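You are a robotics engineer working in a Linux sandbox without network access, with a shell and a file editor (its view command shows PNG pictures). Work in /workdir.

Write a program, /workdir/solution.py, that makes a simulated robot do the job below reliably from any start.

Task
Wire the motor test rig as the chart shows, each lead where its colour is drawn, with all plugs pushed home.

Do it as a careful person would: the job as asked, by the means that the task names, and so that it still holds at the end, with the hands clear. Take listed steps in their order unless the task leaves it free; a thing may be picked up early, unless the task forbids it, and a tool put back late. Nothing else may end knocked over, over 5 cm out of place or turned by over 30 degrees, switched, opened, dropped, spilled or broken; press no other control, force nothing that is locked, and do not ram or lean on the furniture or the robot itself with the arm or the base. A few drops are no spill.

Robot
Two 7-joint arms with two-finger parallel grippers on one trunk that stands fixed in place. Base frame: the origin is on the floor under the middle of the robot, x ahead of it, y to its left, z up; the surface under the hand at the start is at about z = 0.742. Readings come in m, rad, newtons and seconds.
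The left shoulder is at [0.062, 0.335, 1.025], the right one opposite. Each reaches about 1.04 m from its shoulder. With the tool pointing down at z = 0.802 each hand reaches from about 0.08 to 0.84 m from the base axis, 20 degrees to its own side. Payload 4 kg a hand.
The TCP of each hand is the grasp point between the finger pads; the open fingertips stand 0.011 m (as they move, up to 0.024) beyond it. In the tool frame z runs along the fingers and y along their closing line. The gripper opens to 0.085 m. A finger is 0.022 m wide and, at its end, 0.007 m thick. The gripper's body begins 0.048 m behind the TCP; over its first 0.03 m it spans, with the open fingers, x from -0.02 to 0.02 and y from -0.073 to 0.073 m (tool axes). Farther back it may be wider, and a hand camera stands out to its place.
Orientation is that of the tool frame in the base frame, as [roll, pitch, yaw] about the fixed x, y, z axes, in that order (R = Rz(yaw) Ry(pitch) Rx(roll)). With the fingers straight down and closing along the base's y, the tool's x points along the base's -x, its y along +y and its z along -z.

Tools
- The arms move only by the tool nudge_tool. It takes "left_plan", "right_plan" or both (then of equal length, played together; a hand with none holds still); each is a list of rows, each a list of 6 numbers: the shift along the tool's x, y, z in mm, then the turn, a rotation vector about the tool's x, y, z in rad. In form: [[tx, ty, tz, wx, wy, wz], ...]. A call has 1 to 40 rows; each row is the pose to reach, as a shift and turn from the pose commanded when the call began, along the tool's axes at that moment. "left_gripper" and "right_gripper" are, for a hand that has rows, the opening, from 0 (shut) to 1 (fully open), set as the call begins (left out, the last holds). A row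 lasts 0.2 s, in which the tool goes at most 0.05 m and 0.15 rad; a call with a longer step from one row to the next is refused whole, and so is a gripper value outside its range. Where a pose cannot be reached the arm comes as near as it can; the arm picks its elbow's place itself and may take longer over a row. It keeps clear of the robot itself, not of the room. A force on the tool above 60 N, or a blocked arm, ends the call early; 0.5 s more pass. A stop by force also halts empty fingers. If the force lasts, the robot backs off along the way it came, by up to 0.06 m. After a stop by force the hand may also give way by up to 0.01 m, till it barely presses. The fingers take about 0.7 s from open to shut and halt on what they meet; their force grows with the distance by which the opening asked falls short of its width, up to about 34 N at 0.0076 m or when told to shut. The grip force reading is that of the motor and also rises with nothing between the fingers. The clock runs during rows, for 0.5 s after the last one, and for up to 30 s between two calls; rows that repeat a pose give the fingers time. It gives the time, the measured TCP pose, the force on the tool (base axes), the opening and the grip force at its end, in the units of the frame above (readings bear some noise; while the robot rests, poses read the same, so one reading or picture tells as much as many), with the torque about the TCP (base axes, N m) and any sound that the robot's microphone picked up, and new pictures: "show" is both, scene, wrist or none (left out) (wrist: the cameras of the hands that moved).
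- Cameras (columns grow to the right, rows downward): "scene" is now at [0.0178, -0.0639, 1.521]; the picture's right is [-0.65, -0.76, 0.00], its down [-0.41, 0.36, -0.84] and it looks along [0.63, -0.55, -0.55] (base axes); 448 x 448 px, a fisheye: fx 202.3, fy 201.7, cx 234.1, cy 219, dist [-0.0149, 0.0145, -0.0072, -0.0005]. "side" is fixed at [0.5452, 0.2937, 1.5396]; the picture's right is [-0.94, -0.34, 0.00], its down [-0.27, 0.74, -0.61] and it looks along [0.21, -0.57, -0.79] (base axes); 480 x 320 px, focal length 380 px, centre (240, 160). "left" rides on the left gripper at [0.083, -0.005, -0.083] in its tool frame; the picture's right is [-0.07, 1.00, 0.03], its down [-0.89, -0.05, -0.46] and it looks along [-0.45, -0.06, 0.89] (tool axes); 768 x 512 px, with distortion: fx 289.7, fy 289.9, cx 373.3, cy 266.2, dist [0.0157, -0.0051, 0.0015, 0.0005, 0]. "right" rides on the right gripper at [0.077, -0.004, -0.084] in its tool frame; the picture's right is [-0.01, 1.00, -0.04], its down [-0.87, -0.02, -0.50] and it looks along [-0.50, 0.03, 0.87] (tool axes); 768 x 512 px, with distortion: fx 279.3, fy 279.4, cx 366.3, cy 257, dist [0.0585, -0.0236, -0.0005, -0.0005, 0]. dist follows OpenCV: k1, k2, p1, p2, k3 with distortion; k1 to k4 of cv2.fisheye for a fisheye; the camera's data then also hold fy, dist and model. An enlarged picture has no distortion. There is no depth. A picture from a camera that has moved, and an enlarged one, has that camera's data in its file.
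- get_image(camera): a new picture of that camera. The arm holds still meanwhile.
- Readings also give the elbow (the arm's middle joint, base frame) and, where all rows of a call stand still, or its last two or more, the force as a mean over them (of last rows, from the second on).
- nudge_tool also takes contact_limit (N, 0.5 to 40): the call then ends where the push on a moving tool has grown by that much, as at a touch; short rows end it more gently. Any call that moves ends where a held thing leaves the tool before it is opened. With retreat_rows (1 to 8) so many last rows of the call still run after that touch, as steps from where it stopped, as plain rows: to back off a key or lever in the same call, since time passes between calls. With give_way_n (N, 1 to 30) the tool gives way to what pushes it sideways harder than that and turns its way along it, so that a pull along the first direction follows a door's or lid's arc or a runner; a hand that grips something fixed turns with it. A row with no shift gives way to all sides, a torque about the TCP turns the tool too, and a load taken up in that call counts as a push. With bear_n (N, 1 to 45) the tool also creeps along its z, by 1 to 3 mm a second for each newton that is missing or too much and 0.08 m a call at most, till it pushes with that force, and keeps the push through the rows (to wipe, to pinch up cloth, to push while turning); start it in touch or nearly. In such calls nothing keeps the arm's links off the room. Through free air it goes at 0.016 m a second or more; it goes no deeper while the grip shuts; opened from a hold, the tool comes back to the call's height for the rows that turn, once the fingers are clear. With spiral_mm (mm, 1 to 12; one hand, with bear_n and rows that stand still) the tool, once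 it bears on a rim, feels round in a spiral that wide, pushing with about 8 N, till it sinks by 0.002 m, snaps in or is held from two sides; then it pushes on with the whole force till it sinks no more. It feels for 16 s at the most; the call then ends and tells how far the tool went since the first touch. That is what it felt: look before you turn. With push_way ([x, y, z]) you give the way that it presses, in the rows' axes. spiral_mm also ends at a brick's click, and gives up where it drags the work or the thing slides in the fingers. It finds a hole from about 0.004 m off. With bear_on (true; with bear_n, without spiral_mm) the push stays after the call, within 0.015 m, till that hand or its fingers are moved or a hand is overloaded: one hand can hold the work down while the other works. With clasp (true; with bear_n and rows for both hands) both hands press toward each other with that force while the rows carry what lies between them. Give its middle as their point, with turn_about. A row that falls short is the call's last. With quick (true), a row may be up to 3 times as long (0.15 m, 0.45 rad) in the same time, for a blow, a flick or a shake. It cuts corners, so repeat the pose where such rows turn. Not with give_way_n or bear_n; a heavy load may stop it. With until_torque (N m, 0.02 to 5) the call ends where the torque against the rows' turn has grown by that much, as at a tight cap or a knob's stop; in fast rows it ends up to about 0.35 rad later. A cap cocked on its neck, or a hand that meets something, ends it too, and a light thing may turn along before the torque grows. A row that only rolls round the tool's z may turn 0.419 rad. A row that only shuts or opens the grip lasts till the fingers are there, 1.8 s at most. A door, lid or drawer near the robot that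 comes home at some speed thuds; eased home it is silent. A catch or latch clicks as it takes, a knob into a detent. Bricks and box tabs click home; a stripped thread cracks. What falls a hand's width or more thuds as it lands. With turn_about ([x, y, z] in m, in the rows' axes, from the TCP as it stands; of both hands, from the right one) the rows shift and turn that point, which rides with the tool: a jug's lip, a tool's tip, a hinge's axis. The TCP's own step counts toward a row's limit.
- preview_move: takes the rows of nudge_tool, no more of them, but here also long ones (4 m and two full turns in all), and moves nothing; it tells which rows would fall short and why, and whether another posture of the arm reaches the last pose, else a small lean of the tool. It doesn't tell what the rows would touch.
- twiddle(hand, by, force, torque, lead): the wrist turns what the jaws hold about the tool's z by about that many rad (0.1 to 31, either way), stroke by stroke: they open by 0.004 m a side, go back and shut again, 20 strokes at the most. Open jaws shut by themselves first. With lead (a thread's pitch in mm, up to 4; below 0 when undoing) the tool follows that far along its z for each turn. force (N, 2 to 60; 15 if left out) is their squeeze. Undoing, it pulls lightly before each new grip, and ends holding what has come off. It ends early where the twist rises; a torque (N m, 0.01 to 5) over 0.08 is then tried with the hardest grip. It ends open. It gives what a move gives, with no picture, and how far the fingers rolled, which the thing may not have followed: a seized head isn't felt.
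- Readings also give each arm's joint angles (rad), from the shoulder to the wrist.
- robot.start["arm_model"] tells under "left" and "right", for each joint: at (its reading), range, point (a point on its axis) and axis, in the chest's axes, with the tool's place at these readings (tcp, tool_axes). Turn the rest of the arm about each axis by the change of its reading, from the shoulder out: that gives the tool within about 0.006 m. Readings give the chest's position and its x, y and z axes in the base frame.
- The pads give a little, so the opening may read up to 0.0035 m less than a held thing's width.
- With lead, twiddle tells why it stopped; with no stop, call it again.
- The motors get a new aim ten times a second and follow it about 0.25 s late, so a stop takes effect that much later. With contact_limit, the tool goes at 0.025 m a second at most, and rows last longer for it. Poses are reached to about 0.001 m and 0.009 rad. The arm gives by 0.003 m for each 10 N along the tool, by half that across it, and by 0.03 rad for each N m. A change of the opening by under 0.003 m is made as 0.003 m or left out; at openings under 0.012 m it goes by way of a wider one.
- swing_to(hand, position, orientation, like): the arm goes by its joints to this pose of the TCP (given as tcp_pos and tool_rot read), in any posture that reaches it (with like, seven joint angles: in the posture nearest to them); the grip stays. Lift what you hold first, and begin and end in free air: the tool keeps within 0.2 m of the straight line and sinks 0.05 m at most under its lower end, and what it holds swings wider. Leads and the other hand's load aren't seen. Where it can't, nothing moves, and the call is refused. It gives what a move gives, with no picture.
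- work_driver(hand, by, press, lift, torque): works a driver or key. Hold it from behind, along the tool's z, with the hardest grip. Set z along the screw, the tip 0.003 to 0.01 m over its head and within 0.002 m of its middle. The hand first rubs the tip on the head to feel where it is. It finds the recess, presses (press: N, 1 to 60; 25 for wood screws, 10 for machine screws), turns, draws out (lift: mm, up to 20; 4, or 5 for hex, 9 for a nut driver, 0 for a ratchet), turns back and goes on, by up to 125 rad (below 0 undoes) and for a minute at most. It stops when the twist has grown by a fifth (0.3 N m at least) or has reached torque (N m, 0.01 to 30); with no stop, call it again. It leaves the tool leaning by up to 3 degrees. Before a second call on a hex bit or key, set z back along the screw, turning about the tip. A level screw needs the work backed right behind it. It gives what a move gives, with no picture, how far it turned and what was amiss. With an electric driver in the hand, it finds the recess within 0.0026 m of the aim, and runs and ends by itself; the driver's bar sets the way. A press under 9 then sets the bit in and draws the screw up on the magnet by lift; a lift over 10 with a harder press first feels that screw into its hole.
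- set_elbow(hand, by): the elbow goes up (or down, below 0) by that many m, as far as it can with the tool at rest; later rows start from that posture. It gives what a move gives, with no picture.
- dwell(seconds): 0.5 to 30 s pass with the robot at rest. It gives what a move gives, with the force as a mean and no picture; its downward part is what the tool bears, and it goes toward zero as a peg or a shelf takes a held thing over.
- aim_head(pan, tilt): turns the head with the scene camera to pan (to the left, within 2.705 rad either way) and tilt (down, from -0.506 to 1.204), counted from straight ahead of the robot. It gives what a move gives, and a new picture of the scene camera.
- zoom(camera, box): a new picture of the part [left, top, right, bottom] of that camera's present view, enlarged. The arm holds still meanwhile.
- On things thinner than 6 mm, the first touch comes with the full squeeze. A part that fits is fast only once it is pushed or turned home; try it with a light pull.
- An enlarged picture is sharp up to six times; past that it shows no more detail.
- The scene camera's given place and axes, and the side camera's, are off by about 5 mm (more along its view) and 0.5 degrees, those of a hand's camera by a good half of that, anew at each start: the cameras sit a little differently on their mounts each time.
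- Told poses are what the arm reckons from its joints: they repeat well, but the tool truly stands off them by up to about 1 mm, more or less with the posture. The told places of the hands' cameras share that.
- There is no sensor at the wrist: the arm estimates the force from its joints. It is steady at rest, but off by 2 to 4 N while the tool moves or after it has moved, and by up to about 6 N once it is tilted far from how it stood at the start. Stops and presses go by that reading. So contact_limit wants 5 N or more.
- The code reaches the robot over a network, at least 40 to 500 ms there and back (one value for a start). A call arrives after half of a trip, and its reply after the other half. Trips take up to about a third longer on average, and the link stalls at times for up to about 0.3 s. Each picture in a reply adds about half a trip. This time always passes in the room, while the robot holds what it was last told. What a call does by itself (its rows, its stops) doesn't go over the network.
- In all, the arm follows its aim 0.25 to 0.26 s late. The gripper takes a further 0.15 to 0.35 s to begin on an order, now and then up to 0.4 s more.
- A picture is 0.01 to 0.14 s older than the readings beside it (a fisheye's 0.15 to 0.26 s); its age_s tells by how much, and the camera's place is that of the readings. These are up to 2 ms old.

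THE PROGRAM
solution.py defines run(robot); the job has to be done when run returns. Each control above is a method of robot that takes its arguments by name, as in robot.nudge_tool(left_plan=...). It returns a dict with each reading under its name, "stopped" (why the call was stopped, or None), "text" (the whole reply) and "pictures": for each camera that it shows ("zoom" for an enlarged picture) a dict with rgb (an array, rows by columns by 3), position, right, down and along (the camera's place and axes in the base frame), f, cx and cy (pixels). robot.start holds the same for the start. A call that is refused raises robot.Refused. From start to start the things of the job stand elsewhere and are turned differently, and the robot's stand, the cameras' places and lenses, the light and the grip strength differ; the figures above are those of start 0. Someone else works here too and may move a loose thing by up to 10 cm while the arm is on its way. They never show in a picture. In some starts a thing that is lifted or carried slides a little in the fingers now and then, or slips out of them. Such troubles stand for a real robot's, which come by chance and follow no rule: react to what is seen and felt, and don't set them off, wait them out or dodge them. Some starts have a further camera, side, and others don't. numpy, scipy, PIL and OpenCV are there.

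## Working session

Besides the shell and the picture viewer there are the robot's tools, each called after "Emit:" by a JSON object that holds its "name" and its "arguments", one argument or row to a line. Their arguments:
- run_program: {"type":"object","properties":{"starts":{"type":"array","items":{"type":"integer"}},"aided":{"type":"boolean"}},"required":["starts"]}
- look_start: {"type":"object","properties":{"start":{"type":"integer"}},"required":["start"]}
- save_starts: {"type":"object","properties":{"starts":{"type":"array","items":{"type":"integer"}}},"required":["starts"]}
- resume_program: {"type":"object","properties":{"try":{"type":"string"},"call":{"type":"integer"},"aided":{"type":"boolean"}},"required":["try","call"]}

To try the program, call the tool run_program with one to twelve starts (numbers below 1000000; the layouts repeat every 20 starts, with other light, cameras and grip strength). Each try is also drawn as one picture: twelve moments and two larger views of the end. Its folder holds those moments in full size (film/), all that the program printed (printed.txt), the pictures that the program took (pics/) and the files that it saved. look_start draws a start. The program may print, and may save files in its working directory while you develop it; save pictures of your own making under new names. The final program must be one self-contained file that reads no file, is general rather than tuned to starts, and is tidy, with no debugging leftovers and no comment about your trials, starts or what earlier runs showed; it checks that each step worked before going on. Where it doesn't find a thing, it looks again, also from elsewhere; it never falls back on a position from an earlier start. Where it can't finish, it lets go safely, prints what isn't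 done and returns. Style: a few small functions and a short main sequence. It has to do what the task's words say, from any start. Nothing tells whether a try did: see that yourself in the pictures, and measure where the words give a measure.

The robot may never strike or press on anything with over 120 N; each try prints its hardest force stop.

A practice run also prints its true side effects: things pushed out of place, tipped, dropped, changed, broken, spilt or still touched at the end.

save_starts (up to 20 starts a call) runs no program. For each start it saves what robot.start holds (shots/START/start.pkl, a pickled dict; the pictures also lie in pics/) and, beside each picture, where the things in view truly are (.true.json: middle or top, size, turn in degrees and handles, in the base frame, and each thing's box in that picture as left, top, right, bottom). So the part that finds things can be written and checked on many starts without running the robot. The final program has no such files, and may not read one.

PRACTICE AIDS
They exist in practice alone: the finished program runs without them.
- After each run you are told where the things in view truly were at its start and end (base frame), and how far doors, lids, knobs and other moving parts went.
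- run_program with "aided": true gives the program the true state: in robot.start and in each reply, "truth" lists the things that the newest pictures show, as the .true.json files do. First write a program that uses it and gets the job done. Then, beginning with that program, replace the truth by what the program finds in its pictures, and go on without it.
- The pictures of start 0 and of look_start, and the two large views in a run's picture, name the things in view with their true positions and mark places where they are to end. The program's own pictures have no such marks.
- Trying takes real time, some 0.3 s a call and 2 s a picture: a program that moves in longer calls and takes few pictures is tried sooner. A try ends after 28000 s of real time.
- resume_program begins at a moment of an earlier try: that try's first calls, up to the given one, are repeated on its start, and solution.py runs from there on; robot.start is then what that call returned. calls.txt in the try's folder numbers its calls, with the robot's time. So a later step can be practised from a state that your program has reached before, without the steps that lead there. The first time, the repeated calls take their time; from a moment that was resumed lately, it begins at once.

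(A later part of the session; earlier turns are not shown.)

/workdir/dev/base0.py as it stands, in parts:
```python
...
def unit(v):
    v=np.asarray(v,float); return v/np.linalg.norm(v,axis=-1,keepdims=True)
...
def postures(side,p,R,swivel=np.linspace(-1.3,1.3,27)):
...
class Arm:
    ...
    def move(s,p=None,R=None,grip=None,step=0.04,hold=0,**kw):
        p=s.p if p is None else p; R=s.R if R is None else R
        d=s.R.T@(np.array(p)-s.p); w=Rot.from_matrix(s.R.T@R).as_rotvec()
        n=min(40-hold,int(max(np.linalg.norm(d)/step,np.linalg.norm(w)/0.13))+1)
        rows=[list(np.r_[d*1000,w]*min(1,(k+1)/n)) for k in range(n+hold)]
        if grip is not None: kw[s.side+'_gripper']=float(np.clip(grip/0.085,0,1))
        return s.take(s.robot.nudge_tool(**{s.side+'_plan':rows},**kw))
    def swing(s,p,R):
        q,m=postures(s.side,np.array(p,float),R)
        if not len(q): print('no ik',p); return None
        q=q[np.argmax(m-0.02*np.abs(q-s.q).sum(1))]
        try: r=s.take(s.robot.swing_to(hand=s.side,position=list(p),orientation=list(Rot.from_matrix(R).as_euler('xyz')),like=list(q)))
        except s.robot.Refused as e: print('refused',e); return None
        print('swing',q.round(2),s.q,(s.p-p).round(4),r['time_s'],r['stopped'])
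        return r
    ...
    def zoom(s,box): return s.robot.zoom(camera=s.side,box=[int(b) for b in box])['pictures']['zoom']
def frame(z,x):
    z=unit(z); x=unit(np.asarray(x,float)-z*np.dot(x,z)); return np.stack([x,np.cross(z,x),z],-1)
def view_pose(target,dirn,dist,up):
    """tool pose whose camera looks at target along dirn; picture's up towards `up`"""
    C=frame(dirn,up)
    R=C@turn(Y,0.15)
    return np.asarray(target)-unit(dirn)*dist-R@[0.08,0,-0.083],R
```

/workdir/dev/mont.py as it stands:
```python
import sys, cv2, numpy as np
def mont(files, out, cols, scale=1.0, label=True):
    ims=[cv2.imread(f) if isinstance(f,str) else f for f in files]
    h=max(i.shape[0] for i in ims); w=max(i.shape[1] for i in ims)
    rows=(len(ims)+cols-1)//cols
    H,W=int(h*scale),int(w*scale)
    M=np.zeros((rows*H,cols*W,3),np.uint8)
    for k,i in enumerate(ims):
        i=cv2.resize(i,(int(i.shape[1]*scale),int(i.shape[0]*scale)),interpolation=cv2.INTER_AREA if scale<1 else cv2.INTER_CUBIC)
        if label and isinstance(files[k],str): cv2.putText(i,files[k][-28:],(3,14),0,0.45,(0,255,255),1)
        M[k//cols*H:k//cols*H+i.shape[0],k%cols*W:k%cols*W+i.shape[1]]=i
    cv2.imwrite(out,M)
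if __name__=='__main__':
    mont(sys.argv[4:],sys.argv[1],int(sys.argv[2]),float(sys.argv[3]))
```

View /workdir/view/a.png

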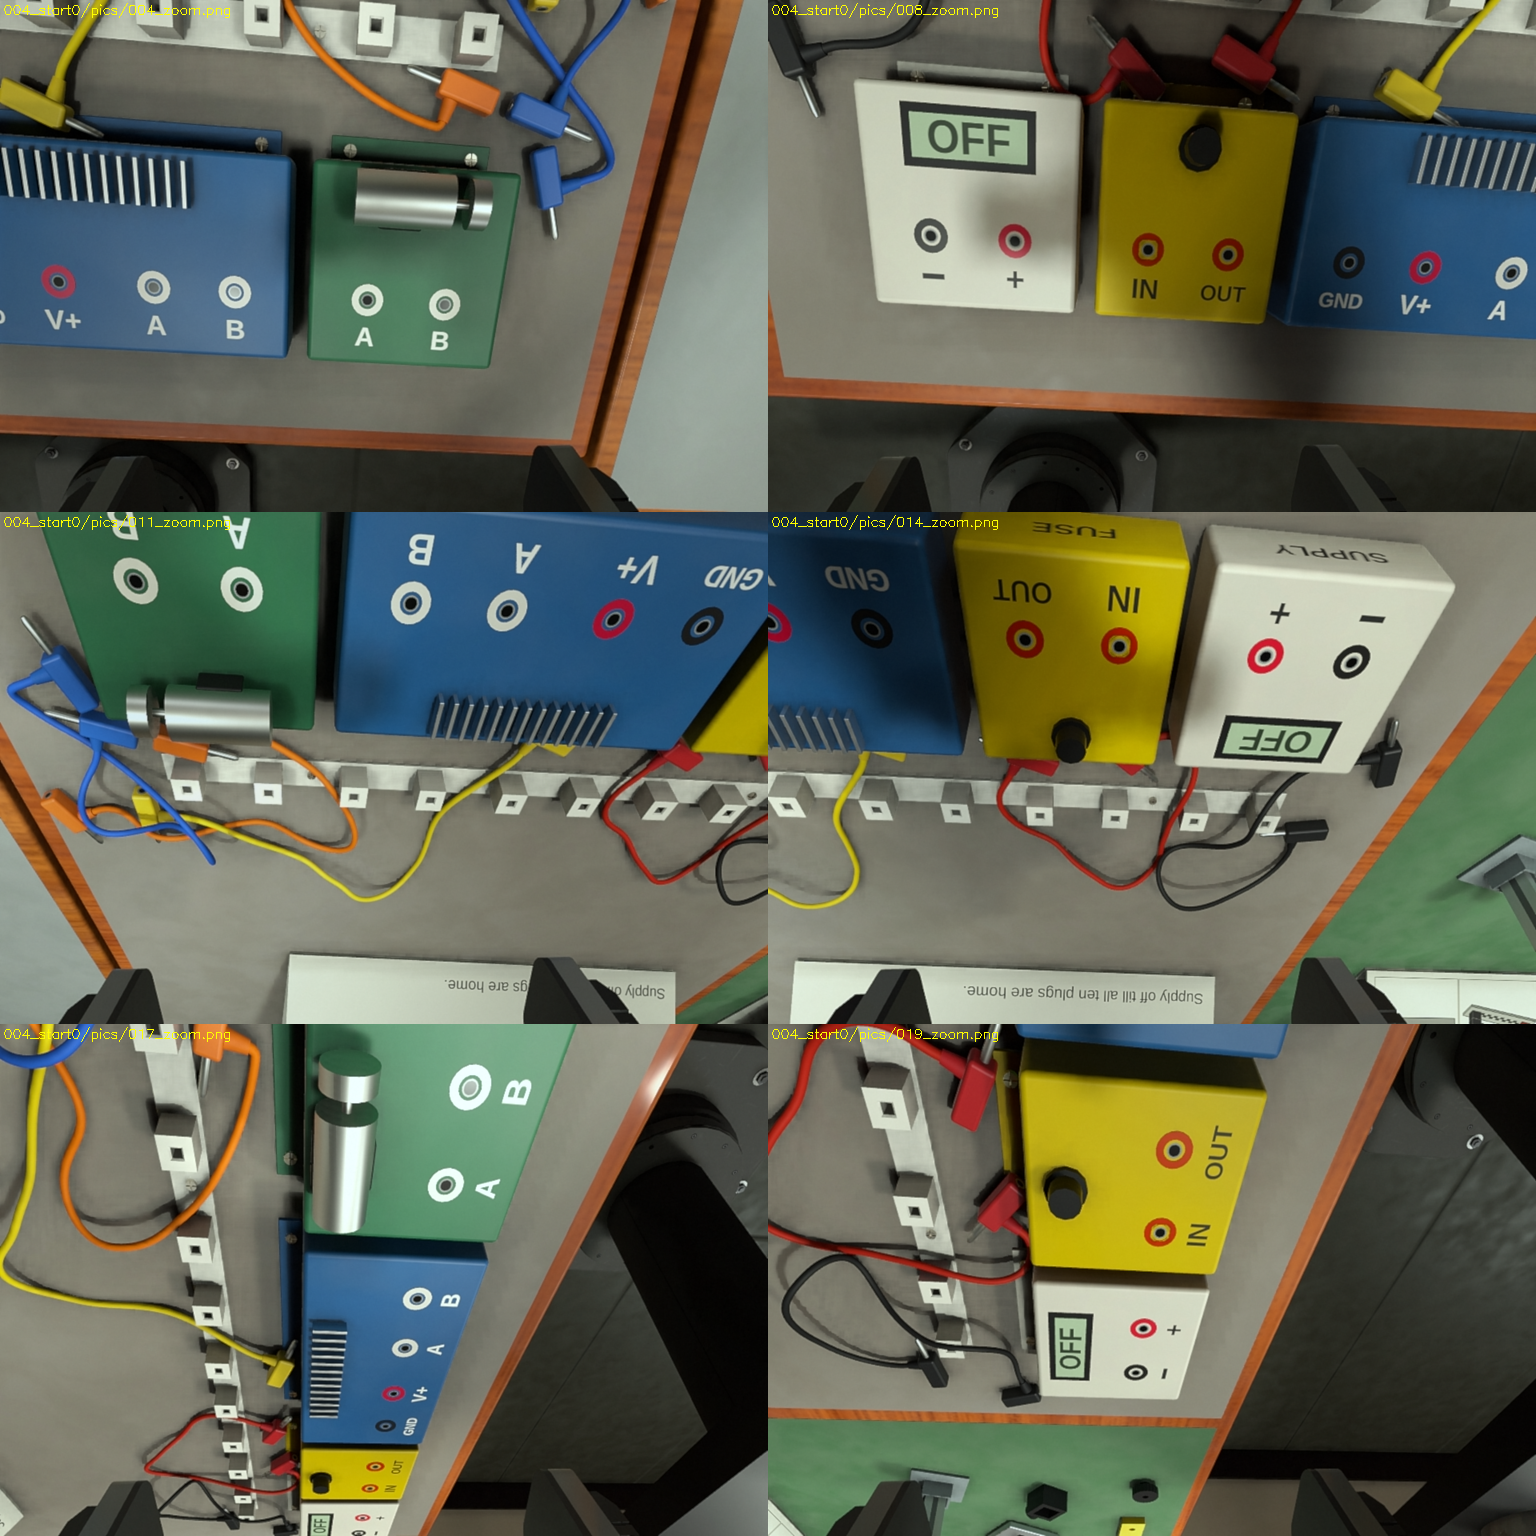

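```bash
cd /workdir; cat > dev/geo.py <<'EOF'
import pickle,sys
sys.path.insert(0,'dev')
from base0 import *
from scipy.optimize import least_squares
np.set_printoptions(precision=1,suppress=True)
out=pickle.load(open('runs/004_start0/out.pkl','rb'))
O={0:dict(s5=(58,281),s6=(153,287),s7=(235,292),s8=(367,299),s9=(444,304),p9=(478,34),p8=(375,24),p7=(262,15)),
2:dict(s0=(162,235),s1=(247,240),s2=(380,249),s3=(460,254),s4=(581,262),s5=(657,267),s6=(743,273),knob=(432,150)),
3:dict(s9=(135,69),s8=(242,77),s7=(411,91),s6=(507,98),s5=(613,107),s4=(702,114),p9=(186,278),p8=(268,281),p7=(353,285),p6=(430,288),p5=(511,292),p4=(583,294),p3=(660,298),p2=(728,301),c1=(290,442)),
4:dict(s4=(104,116),s3=(257,127),s2=(351,134),s1=(497,144),s0=(583,150),p6=(19,294),p5=(109,298),p4=(192,301),p3=(272,304),p2=(346,306),p1=(425,309),p0=(499,312),knob=(302,238)),
5:dict(s9=(470,63),s8=(446,161),s7=(417,275),s6=(405,324),s5=(393,369),s4=(386,401),p8=(177,129),p7=(195,226),p6=(207,291),p5=(219,346),p4=(226,387),p3=(233,423),p2=(238,449),p1=(243,475),knob=(319,461)),
6:dict(s3=(406,126),s2=(392,208),s1=(375,304),s0=(368,348),p3=(120,85),p2=(146,187),p1=(168,268),p0=(183,325),knob=(297,179))}
names=sorted({k for o in O.values() for k in o})
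def cam(i,x):
    p,R,c=out[i]; M=np.array([c['right'],c['down'],c['along']])
    return c['position']+R@x[:3], Rot.from_rotvec(x[3:6]).as_matrix()@M, c
def proj(i,x,P):
    o,M,c=cam(i,x); q=(P-o)@M.T
    return q[...,:2]/q[...,2:]*c['f']+[c['cx']-.5,c['cy']-.5]
def res(x):
    P=x[6:].reshape(-1,3)
    return np.concatenate([proj(i,x,P[names.index(k)])-uv for i,o in O.items() for k,uv in o.items()]+[x[:3]/0.003,x[3:6]/0.005])
x=least_squares(res,np.r_[np.zeros(6),np.tile([0.6,-0.3,0.77],len(names))],loss='soft_l1').x
print(x[:6]*1000,np.abs(res(x)).mean())
P=dict(zip(names,x[6:].reshape(-1,3)))
S=np.array([P[f's{i}'] for i in range(10)]); o=(S[0]+S[9])/2; u=unit((S[9]-S[0])*[1,1,0]); v=np.cross(Z,u); o[2]=0.742
F=np.stack([u,v,Z],1); print(o*1000,u*100)
for k in names: print(k,(P[k]-o)@F*1000)
def ortho(i,h,u0,u1,v0,v1,s=3):
    uu,vv=np.meshgrid(np.arange(u0,u1,1/s),np.arange(v1,v0,-1/s))
    W=o+np.stack([uu,vv,0*uu+h],-1)@F.T/1000
    im=cv2.remap(out[i][2]['rgb'][...,::-1].copy(),proj(i,x,W).astype(np.float32),None,cv2.INTER_CUBIC)
    for a in range(u0,u1,10):
        cv2.line(im,((a-u0)*s,0),((a-u0)*s,8),(255,0,255),1)
        if a%20==0: cv2.putText(im,str(a),((a-u0)*s-12,20),0,0.35,(255,0,255),1)
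    for a in range(v0,v1,10):
        cv2.putText(im,'-'+str(a),(0,(v1-a)*s+4),0,0.35,(255,0,255),1)
    return im
H=(S[:,2].mean()-0.742)*1000
a=np.hstack([ortho(2,H,-260,-60,-50,130),ortho(1,H,-60,80,-50,130),ortho(0,H,80,260,-50,130)])
b=np.hstack([ortho(2,2,-260,-60,-110,130),ortho(1,2,-60,80,-110,130),ortho(0,2,80,260,-110,130)])
cv2.imwrite('view/a.png',np.vstack([a,b]))
EOF
python3 dev/geo.py
```

```text
[-2.2  1.9 -0.   5.8 -1.4 -0. ] 0.4410308925320574
[ 562.8 -256.4  742. ] [ -7.7 -99.7   0. ]
c1 [160.3 168.1 106.5]
knob [-95.9  46.   50.5]
p0 [-225.4  121.8   20.5]
p1 [-175.3  121.2   21.8]
p2 [-123.8  121.7   21.1]
p3 [-76.2 121.5  21.6]
p4 [-25.7 122.6  19.9]
p5 [ 23.8 121.7  21.2]
p6 [ 76.1 121.8  21.1]
p7 [124.5 121.   22.4]
p8 [175.9 121.6  21.4]
p9 [223.7 121.1  22.6]
s0 [-219.9   -0.    39.5]
s1 [-179.7    0.2   39.4]
s2 [-114.8    0.    39.9]
s3 [-74.9   0.1  40. ]
s4 [-12.7  -0.2  39.9]
s5 [27.2  0.  40.2]
s6 [73.1 -0.2 40.4]
s7 [113.   -0.2  40.7]
s8 [179.8  -0.1  40.2]
s9 [219.9   0.   40.3]
```

View /workdir/view/a.png

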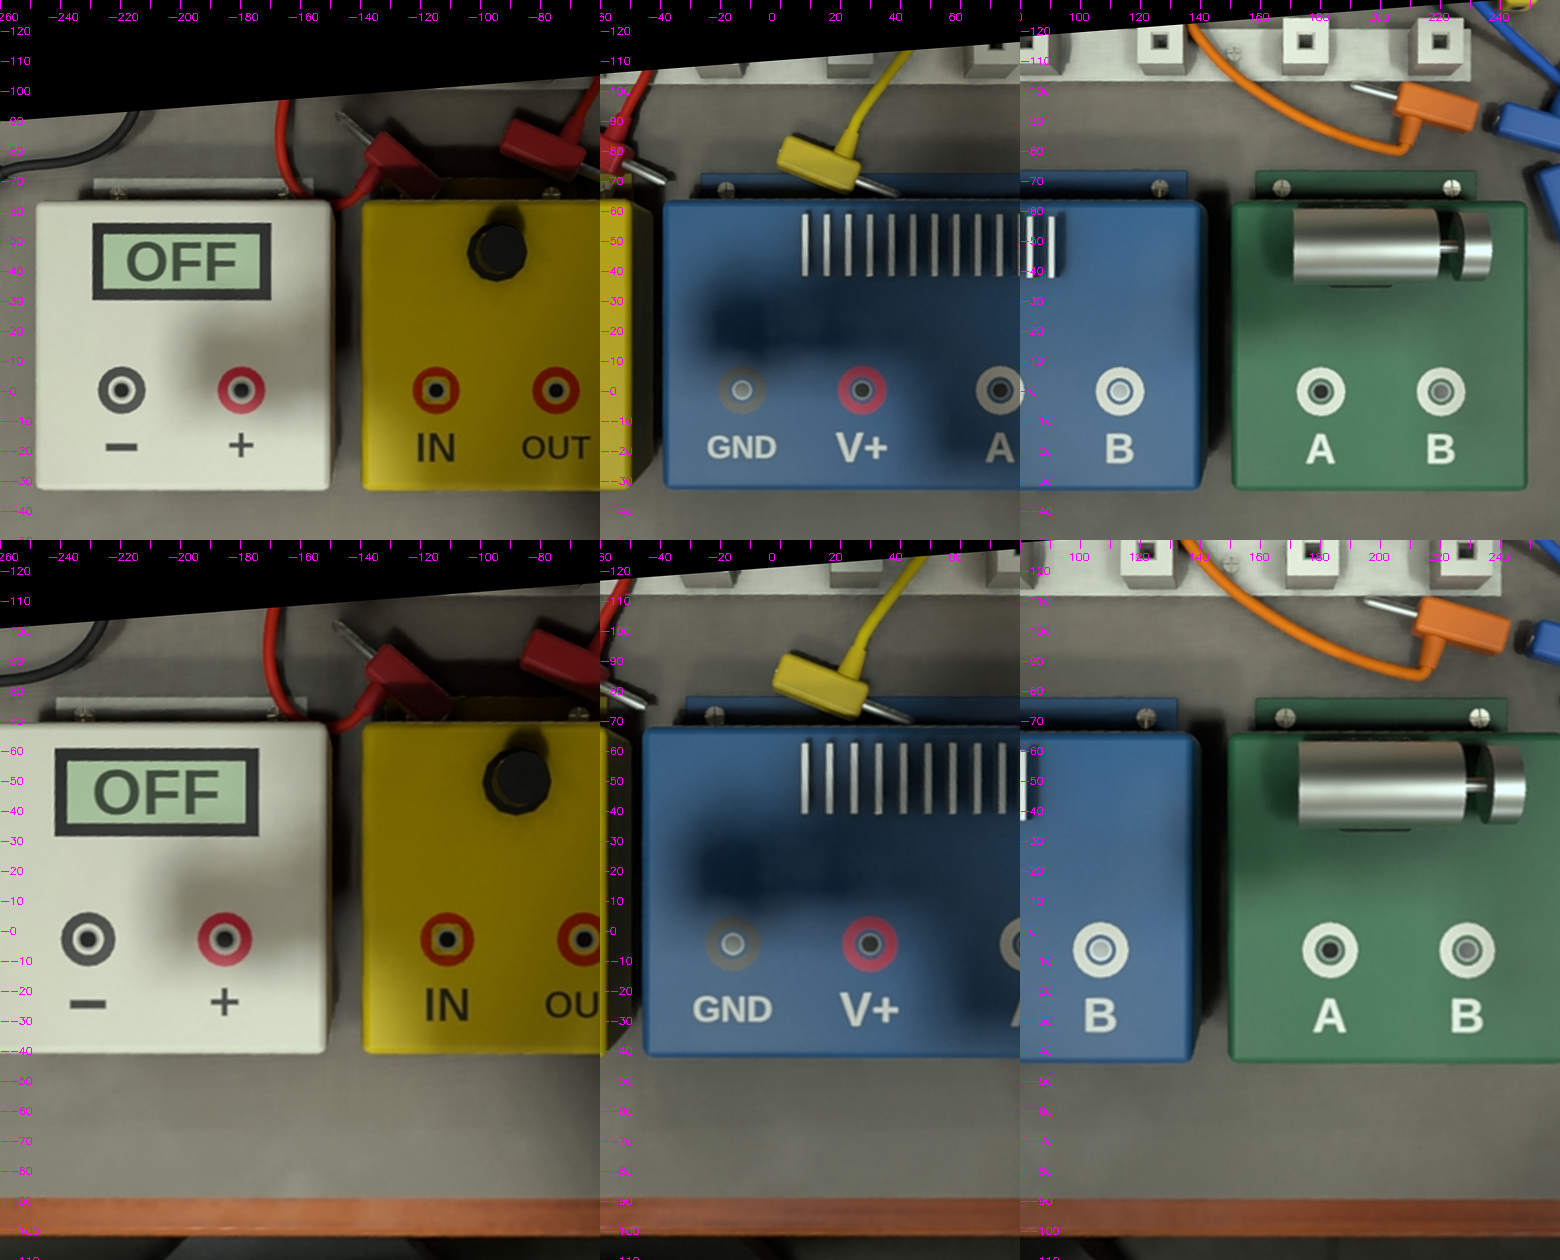

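```bash
cd /workdir; sed -i 's/R=C@turn(Y,0.15)/R=C/' dev/base0.py; cat > dev/exp2.py <<'EOF'
def run(robot):
    L,Rr=Arm(robot,'left'),Arm(robot,'right')
    out=[]
    L.swing([0.5,0.3,1.05],frame(-Z,-X))
    Rr.swing(*view_pose([0.62,-0.53,0.75],-Z,0.16,X))
    c=Rr.zoom([276,50,456,170]); out.append((Rr.p,Rr.R,c))
    Rr.swing(*view_pose([0.62,-0.53,0.75],[0,0.8,-1],0.18,Z))
    c=Rr.zoom([276,50,456,170]); out.append((Rr.p,Rr.R,c))
    d=unit([0.6,-1,0]); n=np.cross(Z,d)
    P=np.array([0.55,-0.3,0.92])
    Rr.swing(P,frame(-Z,n))
    L.swing(*view_pose(P+[0,0,0.06],d,0.36,Z))
    Rr.move(grip=0.03); c=L.zoom([213,13,533,226]); out.append((Rr.p,Rr.R,c))
    Rr.swing(P,frame(-Z,-d))
    c=L.zoom([213,13,533,226]); out.append((Rr.p,Rr.R,c))
    for g in (0.06,0.03,0.02,0.0):
        Rr.move(grip=g); print(g,Rr.width); c=L.zoom([283,80,463,200]); out.append((Rr.p,Rr.R,c))
    pickle.dump(out,open('out.pkl','wb'))
EOF
cat dev/base0.py dev/exp2.py > solution.py
```

```text
(no output)
```

Emit:
{"name": "run_program", "arguments": {
  "starts": [0]
}}

```text
start 0: the program ran to its end; ended at 38 s after 18 calls; force stops 0; side effects: none; picture: runs/005_start0/film.png
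truly, at the start (base frame, m): black lead middle [0.736, -0.054, 0.758]; black plug middle [0.731, -0.013, 0.748], turned 0.0 degrees; black plug middle [0.659, 0.022, 0.748], turned -87.0 degrees; red lead middle [0.717, -0.145, 0.751]; red plug middle [0.656, -0.129, 0.751], turned -4.0 degrees; red plug middle [0.655, -0.201, 0.751], turned 74.0 degrees; orange lead middle [0.697, -0.453, 0.749]; orange plug middle [0.705, -0.57, 0.748], turned -68.0 degrees; orange plug middle [0.646, -0.479, 0.748], turned 157.0 degrees; yellow lead middle [0.734, -0.383, 0.75]; yellow plug middle [0.642, -0.285, 0.751], turned 152.0 degrees; yellow plug middle [0.706, -0.521, 0.748], turned -93.0 degrees; blue lead middle [0.676, -0.525, 0.759]; blue plug middle [0.599, -0.541, 0.749], turned 106.0 degrees; blue plug middle [0.637, -0.536, 0.748], turned 160.0 degrees; knurled nut middle [0.561, 0.194, 0.749], turned -110.0 degrees
truly, at the end (base frame, m): black lead middle [0.736, -0.054, 0.758]; black plug middle [0.731, -0.013, 0.748], turned 0.0 degrees; black plug middle [0.659, 0.022, 0.748], turned -87.0 degrees; red lead middle [0.717, -0.145, 0.751]; red plug middle [0.656, -0.129, 0.751], turned -4.0 degrees; red plug middle [0.655, -0.201, 0.751], turned 74.0 degrees; orange lead middle [0.697, -0.453, 0.749]; orange plug middle [0.705, -0.57, 0.748], turned -68.0 degrees; orange plug middle [0.646, -0.479, 0.748], turned 157.0 degrees; yellow lead middle [0.734, -0.383, 0.75]; yellow plug middle [0.642, -0.285, 0.751], turned 152.0 degrees; yellow plug middle [0.706, -0.521, 0.748], turned -93.0 degrees; blue lead middle [0.676, -0.525, 0.759]; blue plug middle [0.637, -0.536, 0.748], turned 160.0 degrees; knurled nut middle [0.561, 0.194, 0.749], turned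 -110.0 degrees; black detector middle [0.67, 0.213, 0.754], turned -131.0 degrees
swing [-0.63  0.52 -1.15  1.45  0.47  1.47  2.63] [-0.602  0.539 -1.117  1.428  0.482  1.468  2.637] [0.0002 0.0006 0.0001] 3.3 None
swing [-0.22  0.74  0.29  1.54 -0.25  0.89  0.6 ] [-0.232  0.735  0.272  1.55  -0.23   0.89   0.579] [ 0.     -0.0003  0.0004] 12.8 None
no ik [ 0.62       -0.65306492  0.77576867]
swing [ 0.17  0.55  0.18  1.54 -0.11  1.06  0.57] [ 0.166  0.543  0.168  1.55  -0.099  1.056  0.569] [0.0003 0.0001 0.0003] 14.8 None
swing [ 0.44  1.25 -0.18  2.48  0.58 -1.98  0.46] [ 0.354  1.272 -0.279  2.473  0.606 -1.918  0.553] [ 0.0001 -0.0001 -0.0002] 25.3 None
swing [ 0.17  0.55  0.18  1.54 -0.11  1.06  2.14] [ 0.143  0.541  0.134  1.552 -0.082  1.051  2.124] [ 0.     -0.0004 -0.0001] 32.3 None
0.06 0.0605
0.03 0.0304
0.02 0.0204
0.0 0.0
```

```bash
cd /workdir; cat > dev/g2.py <<'EOF'
import pickle,sys
sys.path.insert(0,'dev')
from base0 import *
from mont import mont
out=pickle.load(open('runs/005_start0/out.pkl','rb'))
def proj(c,P):
    M=np.array([c['right'],c['down'],c['along']]); q=(P-c['position'])@M.T
    return q[...,:2]/q[...,2:]*c['f']+[c['cx']-.5,c['cy']-.5]
def ortho(c,o,a,b,u0,u1,v0,v1,s,g=10,gam=0.5):
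    uu,vv=np.meshgrid(np.arange(u0,u1,1/s),np.arange(v0,v1,1/s))
    W=o+(uu[...,None]*a+vv[...,None]*b)/1000
    im=cv2.remap(c['rgb'][...,::-1].copy(),proj(c,W).astype(np.float32),None,cv2.INTER_CUBIC)
    im=((im/255.)**gam*255).astype(np.uint8); ov=im.copy()
    for k in range(u0,u1,g):
        cv2.line(ov,(int((k-u0)*s),0),(int((k-u0)*s),2000),(255,0,255),1); cv2.putText(im,str(k),(int((k-u0)*s)-10,12),0,0.35,(0,255,255),1)
    for k in range(v0,v1,g):
        cv2.line(ov,(0,int((k-v0)*s)),(2000,int((k-v0)*s)),(255,0,255),1); cv2.putText(im,str(k),(0,int((k-v0)*s)+4),0,0.35,(0,255,255),1)
    return cv2.addWeighted(im,0.8,ov,0.2,0)
I=[ortho(out[0][2],np.array([0.6,-0.54,0.751]),-Y,-X,-30,30,-60,30,7,10,0.8)]
p,R,c=out[2]; I.append(ortho(c,p,R[:,0],R[:,2],-60,140,-200,40,2.6,20))
p,R,c=out[3]; I.append(ortho(c,p,R[:,1],R[:,2],-100,100,-200,40,2.6,20))
for i in (4,5,7):
    p,R,c=out[i]; I.append(ortho(c,p,R[:,1],R[:,2],-30,80,-90,40,4.7,10))
mont(I,'view/a.png',3)
EOF
python3 dev/g2.py
```

```text
(no output)
```

View /workdir/view/a.png

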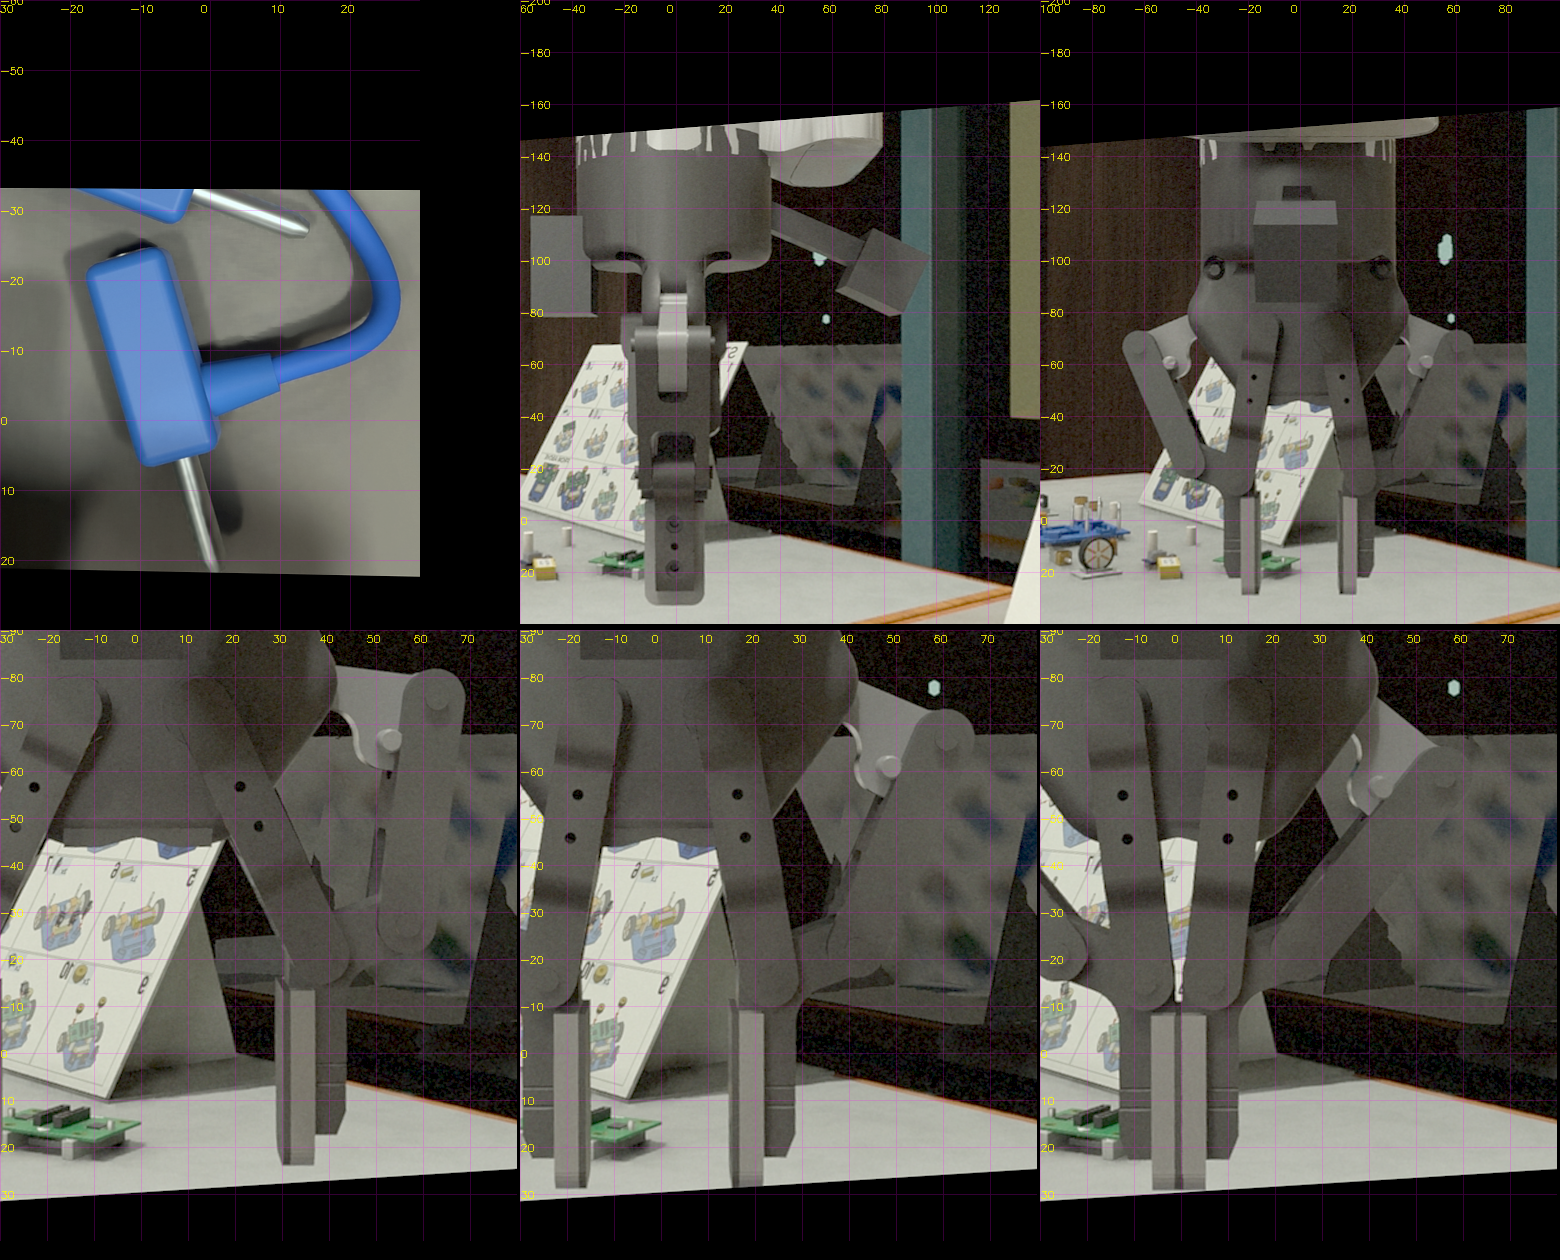

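```bash
cd /workdir; cat > dev/exp3.py <<'EOF'
def run(robot):
    A=Arm(robot,'right')
    out=[]
    def shot(box=(276,200,456,320)):
        c=A.zoom(box); out.append((A.p,A.R,c))
    a=np.array([np.cos(np.radians(22)),np.sin(np.radians(22)),0]); b=np.cross(Z,a)
    c=np.array([0.705,-0.570,0.748])-0.009*a-0.004*b
    th=np.radians(55)
    R=frame(-Z*np.cos(th)+a*np.sin(th),Z)
    p=c+a*(-0.003)-Z*0.005-R@[-0.011,0,0.024]
    A.swing(p+Z*0.1,R); A.move(p+Z*0.03,R,grip=0.028); shot((226,150,506,336))
    A.move(p,R,step=0.01); A.move(p,R); print((A.p-p)*1000,A.force); shot((246,220,486,380))
    r=A.move(p,R,grip=0); print(A.width,r['right_grasp_force'],A.force); shot((246,220,486,380))
    P=np.stack([a,b,np.cross(a,b)],1); Pin=A.R.T@P; tip=A.R.T@(c+0.033*a-A.p); tip[1]=0; print(tip)
    A.move(p+Z*0.13,R,step=0.01); print(A.force); shot((246,220,486,380))
    o=np.array([0.5628,-0.2564,0.782]); u=unit([-0.077,-0.997,0]); v=np.cross(Z,u)
    S=o+0.027*u
    R2=np.stack([-Z,v,np.cross(-Z,v)],1)@Pin.T
    q,m=postures('right',S-R2@tip,R2); print(q[np.argmax(m)],A.q)
    r=A.move(S+Z*0.08-R2@tip,R2,step=0.012); print(r['text'][-700:]); shot((246,220,486,380))
    A.move(S+Z*0.004-R2@tip,R2,step=0.01); A.move(S+Z*0.002-R2@tip,R2); shot((246,220,486,380))
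    robot.zoom(camera='side',box=[260,100,380,180])
    for off in ((0,0),(1,0),(0,1.5),(-2,0),(0,-2.5)):
        T=S+(off[0]*u+off[1]*v)/1000-R2@tip
        A.move(T+Z*0.003,R2); print('off',off)
        for d in list(range(0,24,2)):
            r=A.move(T-Z*d/1000,R2,hold=1); e=(A.p-T)*1000; print(d,np.round([e@u,e@v,e[2]],1),A.force,A.width,r.get('sound'),r['stopped'])
            if A.force[2]>25: break
        shot((246,220,486,380))
        for d in (15,10,5,0,-4):
            if (A.p-T)[2]*1000>-d: continue
            r=A.move(T-Z*d/1000,R2,hold=1); e=(A.p-T)*1000; print(d,np.round([e@u,e@v,e[2]],1),A.force,A.width)
        shot((246,220,486,380))
    pickle.dump(out,open('out.pkl','wb'))
    print(' '*3000)
EOF
cat dev/base0.py dev/exp3.py > solution.py
```

```text
(no output)
```

Emit:
{"name": "run_program", "arguments": {
  "starts": [0]
}}

```text
start 0: the program ran to its end; ended at 77 s after 91 calls; force stops 0; side effects: tr orange lead a is still touched; picture: runs/006_start0/film.png
truly, at the start (base frame, m): black lead middle [0.736, -0.054, 0.758]; black plug middle [0.731, -0.013, 0.748], turned 0.0 degrees; black plug middle [0.659, 0.022, 0.748], turned -87.0 degrees; red lead middle [0.717, -0.145, 0.751]; red plug middle [0.656, -0.129, 0.751], turned -4.0 degrees; red plug middle [0.655, -0.201, 0.751], turned 74.0 degrees; orange lead middle [0.697, -0.453, 0.749]; orange plug middle [0.705, -0.57, 0.748], turned -68.0 degrees; orange plug middle [0.646, -0.479, 0.748], turned 157.0 degrees; yellow lead middle [0.734, -0.383, 0.75]; yellow plug middle [0.642, -0.285, 0.751], turned 152.0 degrees; yellow plug middle [0.706, -0.521, 0.748], turned -93.0 degrees; blue lead middle [0.676, -0.525, 0.759]; blue plug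 middle [0.599, -0.541, 0.749], turned 106.0 degrees; blue plug middle [0.637, -0.536, 0.748], turned 160.0 degrees; knurled nut middle [0.561, 0.194, 0.749], turned -110.0 degrees
truly, at the end (base frame, m): black lead middle [0.736, -0.054, 0.758]; black plug middle [0.731, -0.013, 0.748], turned 0.0 degrees; black plug middle [0.659, 0.022, 0.748], turned -87.0 degrees; red lead middle [0.717, -0.145, 0.751]; red plug middle [0.656, -0.129, 0.751], turned -4.0 degrees; red plug middle [0.655, -0.201, 0.751], turned 74.0 degrees; orange lead middle [0.669, -0.405, 0.792]; orange plug middle [0.603, -0.368, 0.879], turned -73.0 degrees; orange plug middle [0.645, -0.479, 0.748], turned 150.0 degrees; yellow lead middle [0.721, -0.382, 0.756]; yellow plug middle [0.642, -0.285, 0.751], turned -4.0 degrees; yellow plug middle [0.701, -0.516, 0.748], turned -78.0 degrees; blue lead middle [0.675, -0.521, 0.756]; blue plug middle [0.636, -0.538, 0.748], turned 169.0 degrees; knurled nut middle [0.561, 0.194, 0.749], turned -110.0 degrees; black detector middle [0.67, 0.213, 0.754], turned -131.0 degrees
```

```bash
cd /workdir; head -42 runs/006_start0/printed.txt; P=runs/006_start0/pics; python3 dev/mont.py view/a.png 3 0.66 $(ls $P/*zoom.png | head -9)
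```

```text
swing [-0.65  0.89  0.13  1.59  1.61 -0.91 -0.84] [-0.653  0.89   0.134  1.585  1.607 -0.92  -0.846] [ 0.0002 -0.0002 -0.0003] 9.6 None
[ 0.20597016 -0.39487196 -0.27650696] [ 3.   1.8 -0.3]
0.012 33.8 [ 3.6  2.2 -0.7]
[0.01341858 0.         0.05072592]
[ 1.2  2.2 -1.4]
[-2.95866395e-01  7.94268040e-01 -1.11022302e-16  1.62033435e+00
 -7.17888702e-01  1.01577102e+00 -8.74903451e-01] [-0.648  0.833  0.136  1.585  1.653 -0.916 -0.922]
, 2.417]
left_elbow: [0.2321, 0.268, 1.4039]
right_tcp_pos: [0.5927, -0.3797, 0.9065]
right_tool_rot: [-2.786, 0.23, -1.054]
right_wrist_force: [2.0, 2.1, -0.3]
right_ft_torque: [-0.41, 0.23, 0.04]
right_width: 0.012
right_grasp_force: 33.9
right_joint angles: [0.384, 1.201, 1.665, 1.6, 1.618, -1.925, -3.06]
right_elbow: [0.431, -0.1931, 1.1709]
right hand out of reach, approached as far as the arm can: row 20 (row 20: joint 7 at its end (1 is at the shoulder); short by 0.015 m and 0.122 rad)
right joints allow a turn about the tool's z of: [0.0, -6.109]
chest position: [-0.0, -0.0, 1.0248]
chest axes: [[1.0, 0.0001, 0.0], [-0.0001, 1.0, 0.0], [0.0, 0.0, 1.0]]
head pan, tilt: [-0.712, 0.578]
off (0, 0)
0 [76.  39.1 75.5] [ 1.6  2.1 -0.2] 0.012 None None
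2 [76.  39.1 75.5] [ 1.7  2.2 -0.6] 0.012 None None
4 [76.  39.1 75.5] [ 1.7  2.3 -0.6] 0.012 None None
6 [76.  39.1 75.5] [ 1.5  1.9 -0.4] 0.012 None None
8 [76.  39.1 75.5] [ 1.6  2.2 -0.3] 0.012 None None
10 [76.  39.1 75.5] [ 1.8  2.1 -0.5] 0.012 None None
12 [76.  39.1 75.5] [ 1.6  2.3 -0.5] 0.012 None None
14 [76.  39.1 75.5] [ 1.6  2.3 -0.6] 0.012 None None
16 [76.  39.1 75.5] [ 1.8  2.1 -0.5] 0.012 None None
18 [76.  39.1 75.5] [ 1.8  2.2 -0.4] 0.012 None None
20 [76.  39.1 75.5] [ 1.9  2.  -0.3] 0.012 None None
22 [76.  39.1 75.5] [ 1.7  2.2 -0.5] 0.012 None None
off (1, 0)
0 [75.  39.1 75.5] [ 1.9  2.  -0.5] 0.012 None None
2 [75.  39.1 75.5] [ 1.6  2.1 -0.4] 0.012 None None
4 [75.  39.1 75.5] [ 1.6  2.2 -0.4] 0.012 None None
6 [75.  39.1 75.5] [ 1.8  2.1 -0.5] 0.012 None None
8 [75.  39.1 75.5] [ 1.6  2.1 -0.5] 0.012 None None
10 [75.  39.1 75.5] [ 1.6  2.  -0.4] 0.012 None None
```

View /workdir/view/a.png

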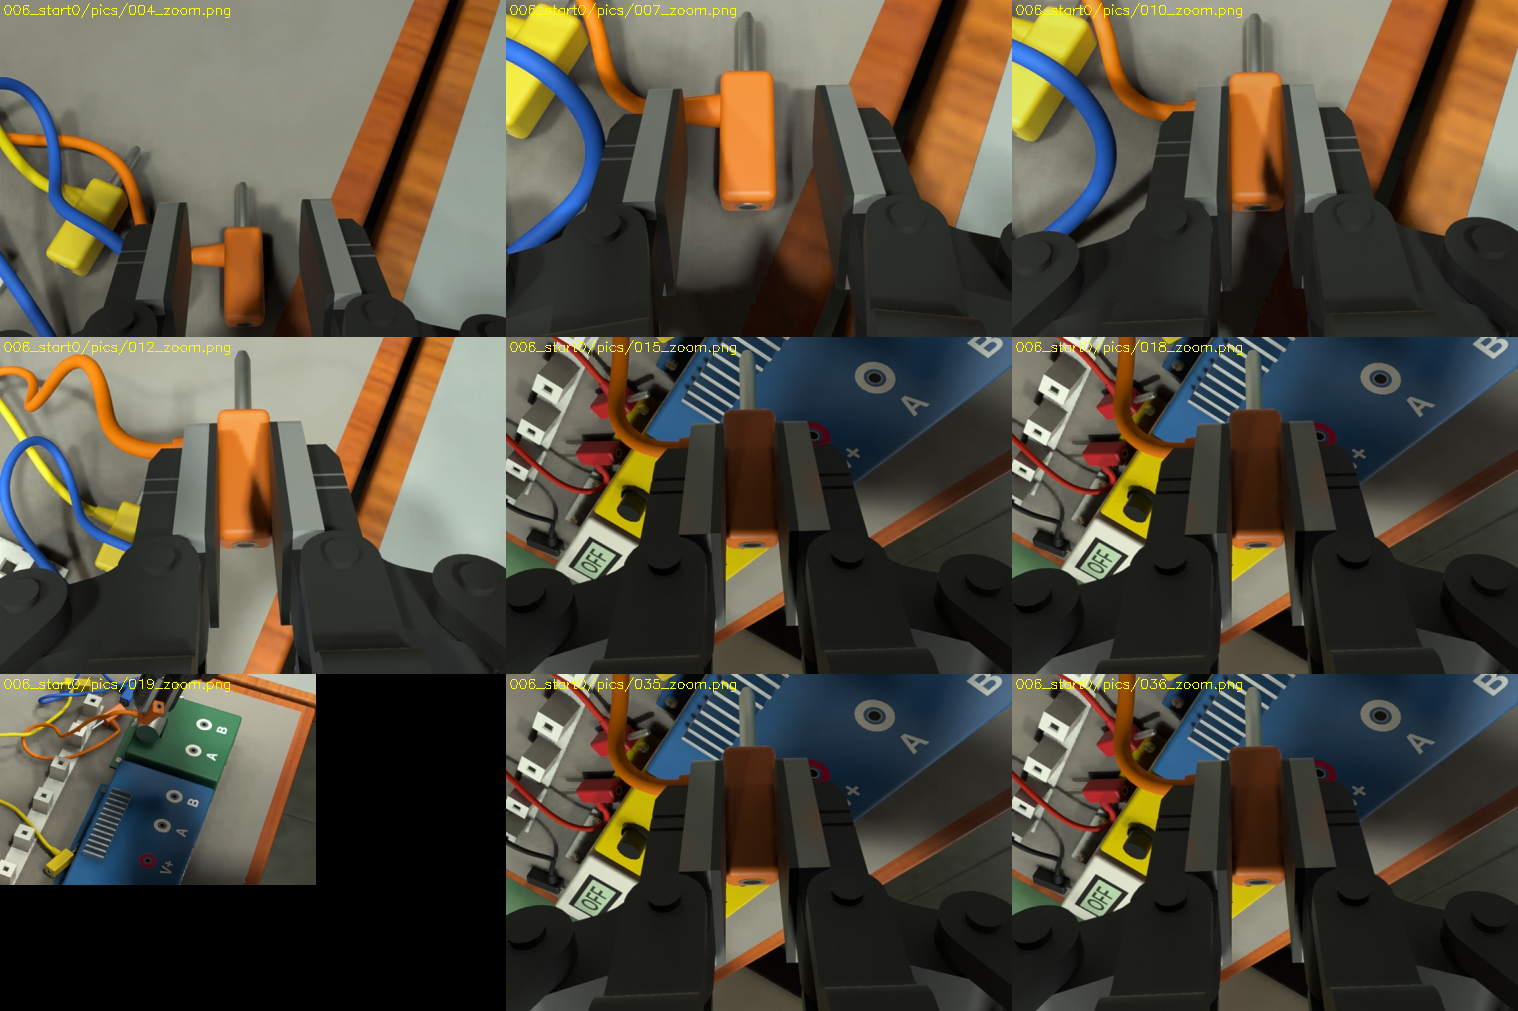

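```bash
cd /workdir; sed -i 's/r=A.move(S+Z\*0.08-R2@tip,R2,step=0.012); print(r\[.text.\]\[-700:\])/A.swing(S+Z*0.08-R2@tip,R2)/' dev/exp3.py; cat dev/base0.py dev/exp3.py > solution.py; grep -n "S+Z\*0.08" solution.py
```

```text
79:    A.swing(S+Z*0.08-R2@tip,R2); shot((246,220,486,380))
```

Emit:
{"name": "run_program", "arguments": {
  "starts": [0]
}}

```text
start 0: the program ran to its end; ended at 75 s after 67 calls; force stops 0; side effects: tr orange lead a is still touched; picture: runs/007_start0/film.png
truly, at the start (base frame, m): black lead middle [0.736, -0.054, 0.758]; black plug middle [0.731, -0.013, 0.748], turned 0.0 degrees; black plug middle [0.659, 0.022, 0.748], turned -87.0 degrees; red lead middle [0.717, -0.145, 0.751]; red plug middle [0.656, -0.129, 0.751], turned -4.0 degrees; red plug middle [0.655, -0.201, 0.751], turned 74.0 degrees; orange lead middle [0.697, -0.453, 0.749]; orange plug middle [0.705, -0.57, 0.748], turned -68.0 degrees; orange plug middle [0.646, -0.479, 0.748], turned 157.0 degrees; yellow lead middle [0.734, -0.383, 0.75]; yellow plug middle [0.642, -0.285, 0.751], turned 152.0 degrees; yellow plug middle [0.706, -0.521, 0.748], turned -93.0 degrees; blue lead middle [0.676, -0.525, 0.759]; blue plug middle [0.599, -0.541, 0.749], turned 106.0 degrees; blue plug middle [0.637, -0.536, 0.748], turned 160.0 degrees; knurled nut middle [0.561, 0.194, 0.749], turned -110.0 degrees
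truly, at the end (base frame, m): black lead middle [0.736, -0.054, 0.758]; black plug middle [0.731, -0.013, 0.748], turned 0.0 degrees; black plug middle [0.659, 0.022, 0.748], turned -87.0 degrees; red lead middle [0.717, -0.145, 0.751]; red plug middle [0.656, -0.129, 0.751], turned -4.0 degrees; red plug middle [0.655, -0.201, 0.751], turned 74.0 degrees; orange lead middle [0.66, -0.367, 0.779]; orange plug middle [0.56, -0.276, 0.809], turned -94.0 degrees; orange plug middle [0.64, -0.481, 0.753], turned 164.0 degrees; yellow lead middle [0.714, -0.378, 0.757]; yellow plug middle [0.642, -0.285, 0.751], turned -4.0 degrees; yellow plug middle [0.703, -0.512, 0.748], turned 106.0 degrees; blue lead middle [0.675, -0.523, 0.757]; blue plug middle [0.637, -0.538, 0.748], turned 167.0 degrees; knurled nut middle [0.561, 0.194, 0.749], turned -110.0 degrees; black detector middle [0.67, 0.213, 0.754], turned -131.0 degrees
```

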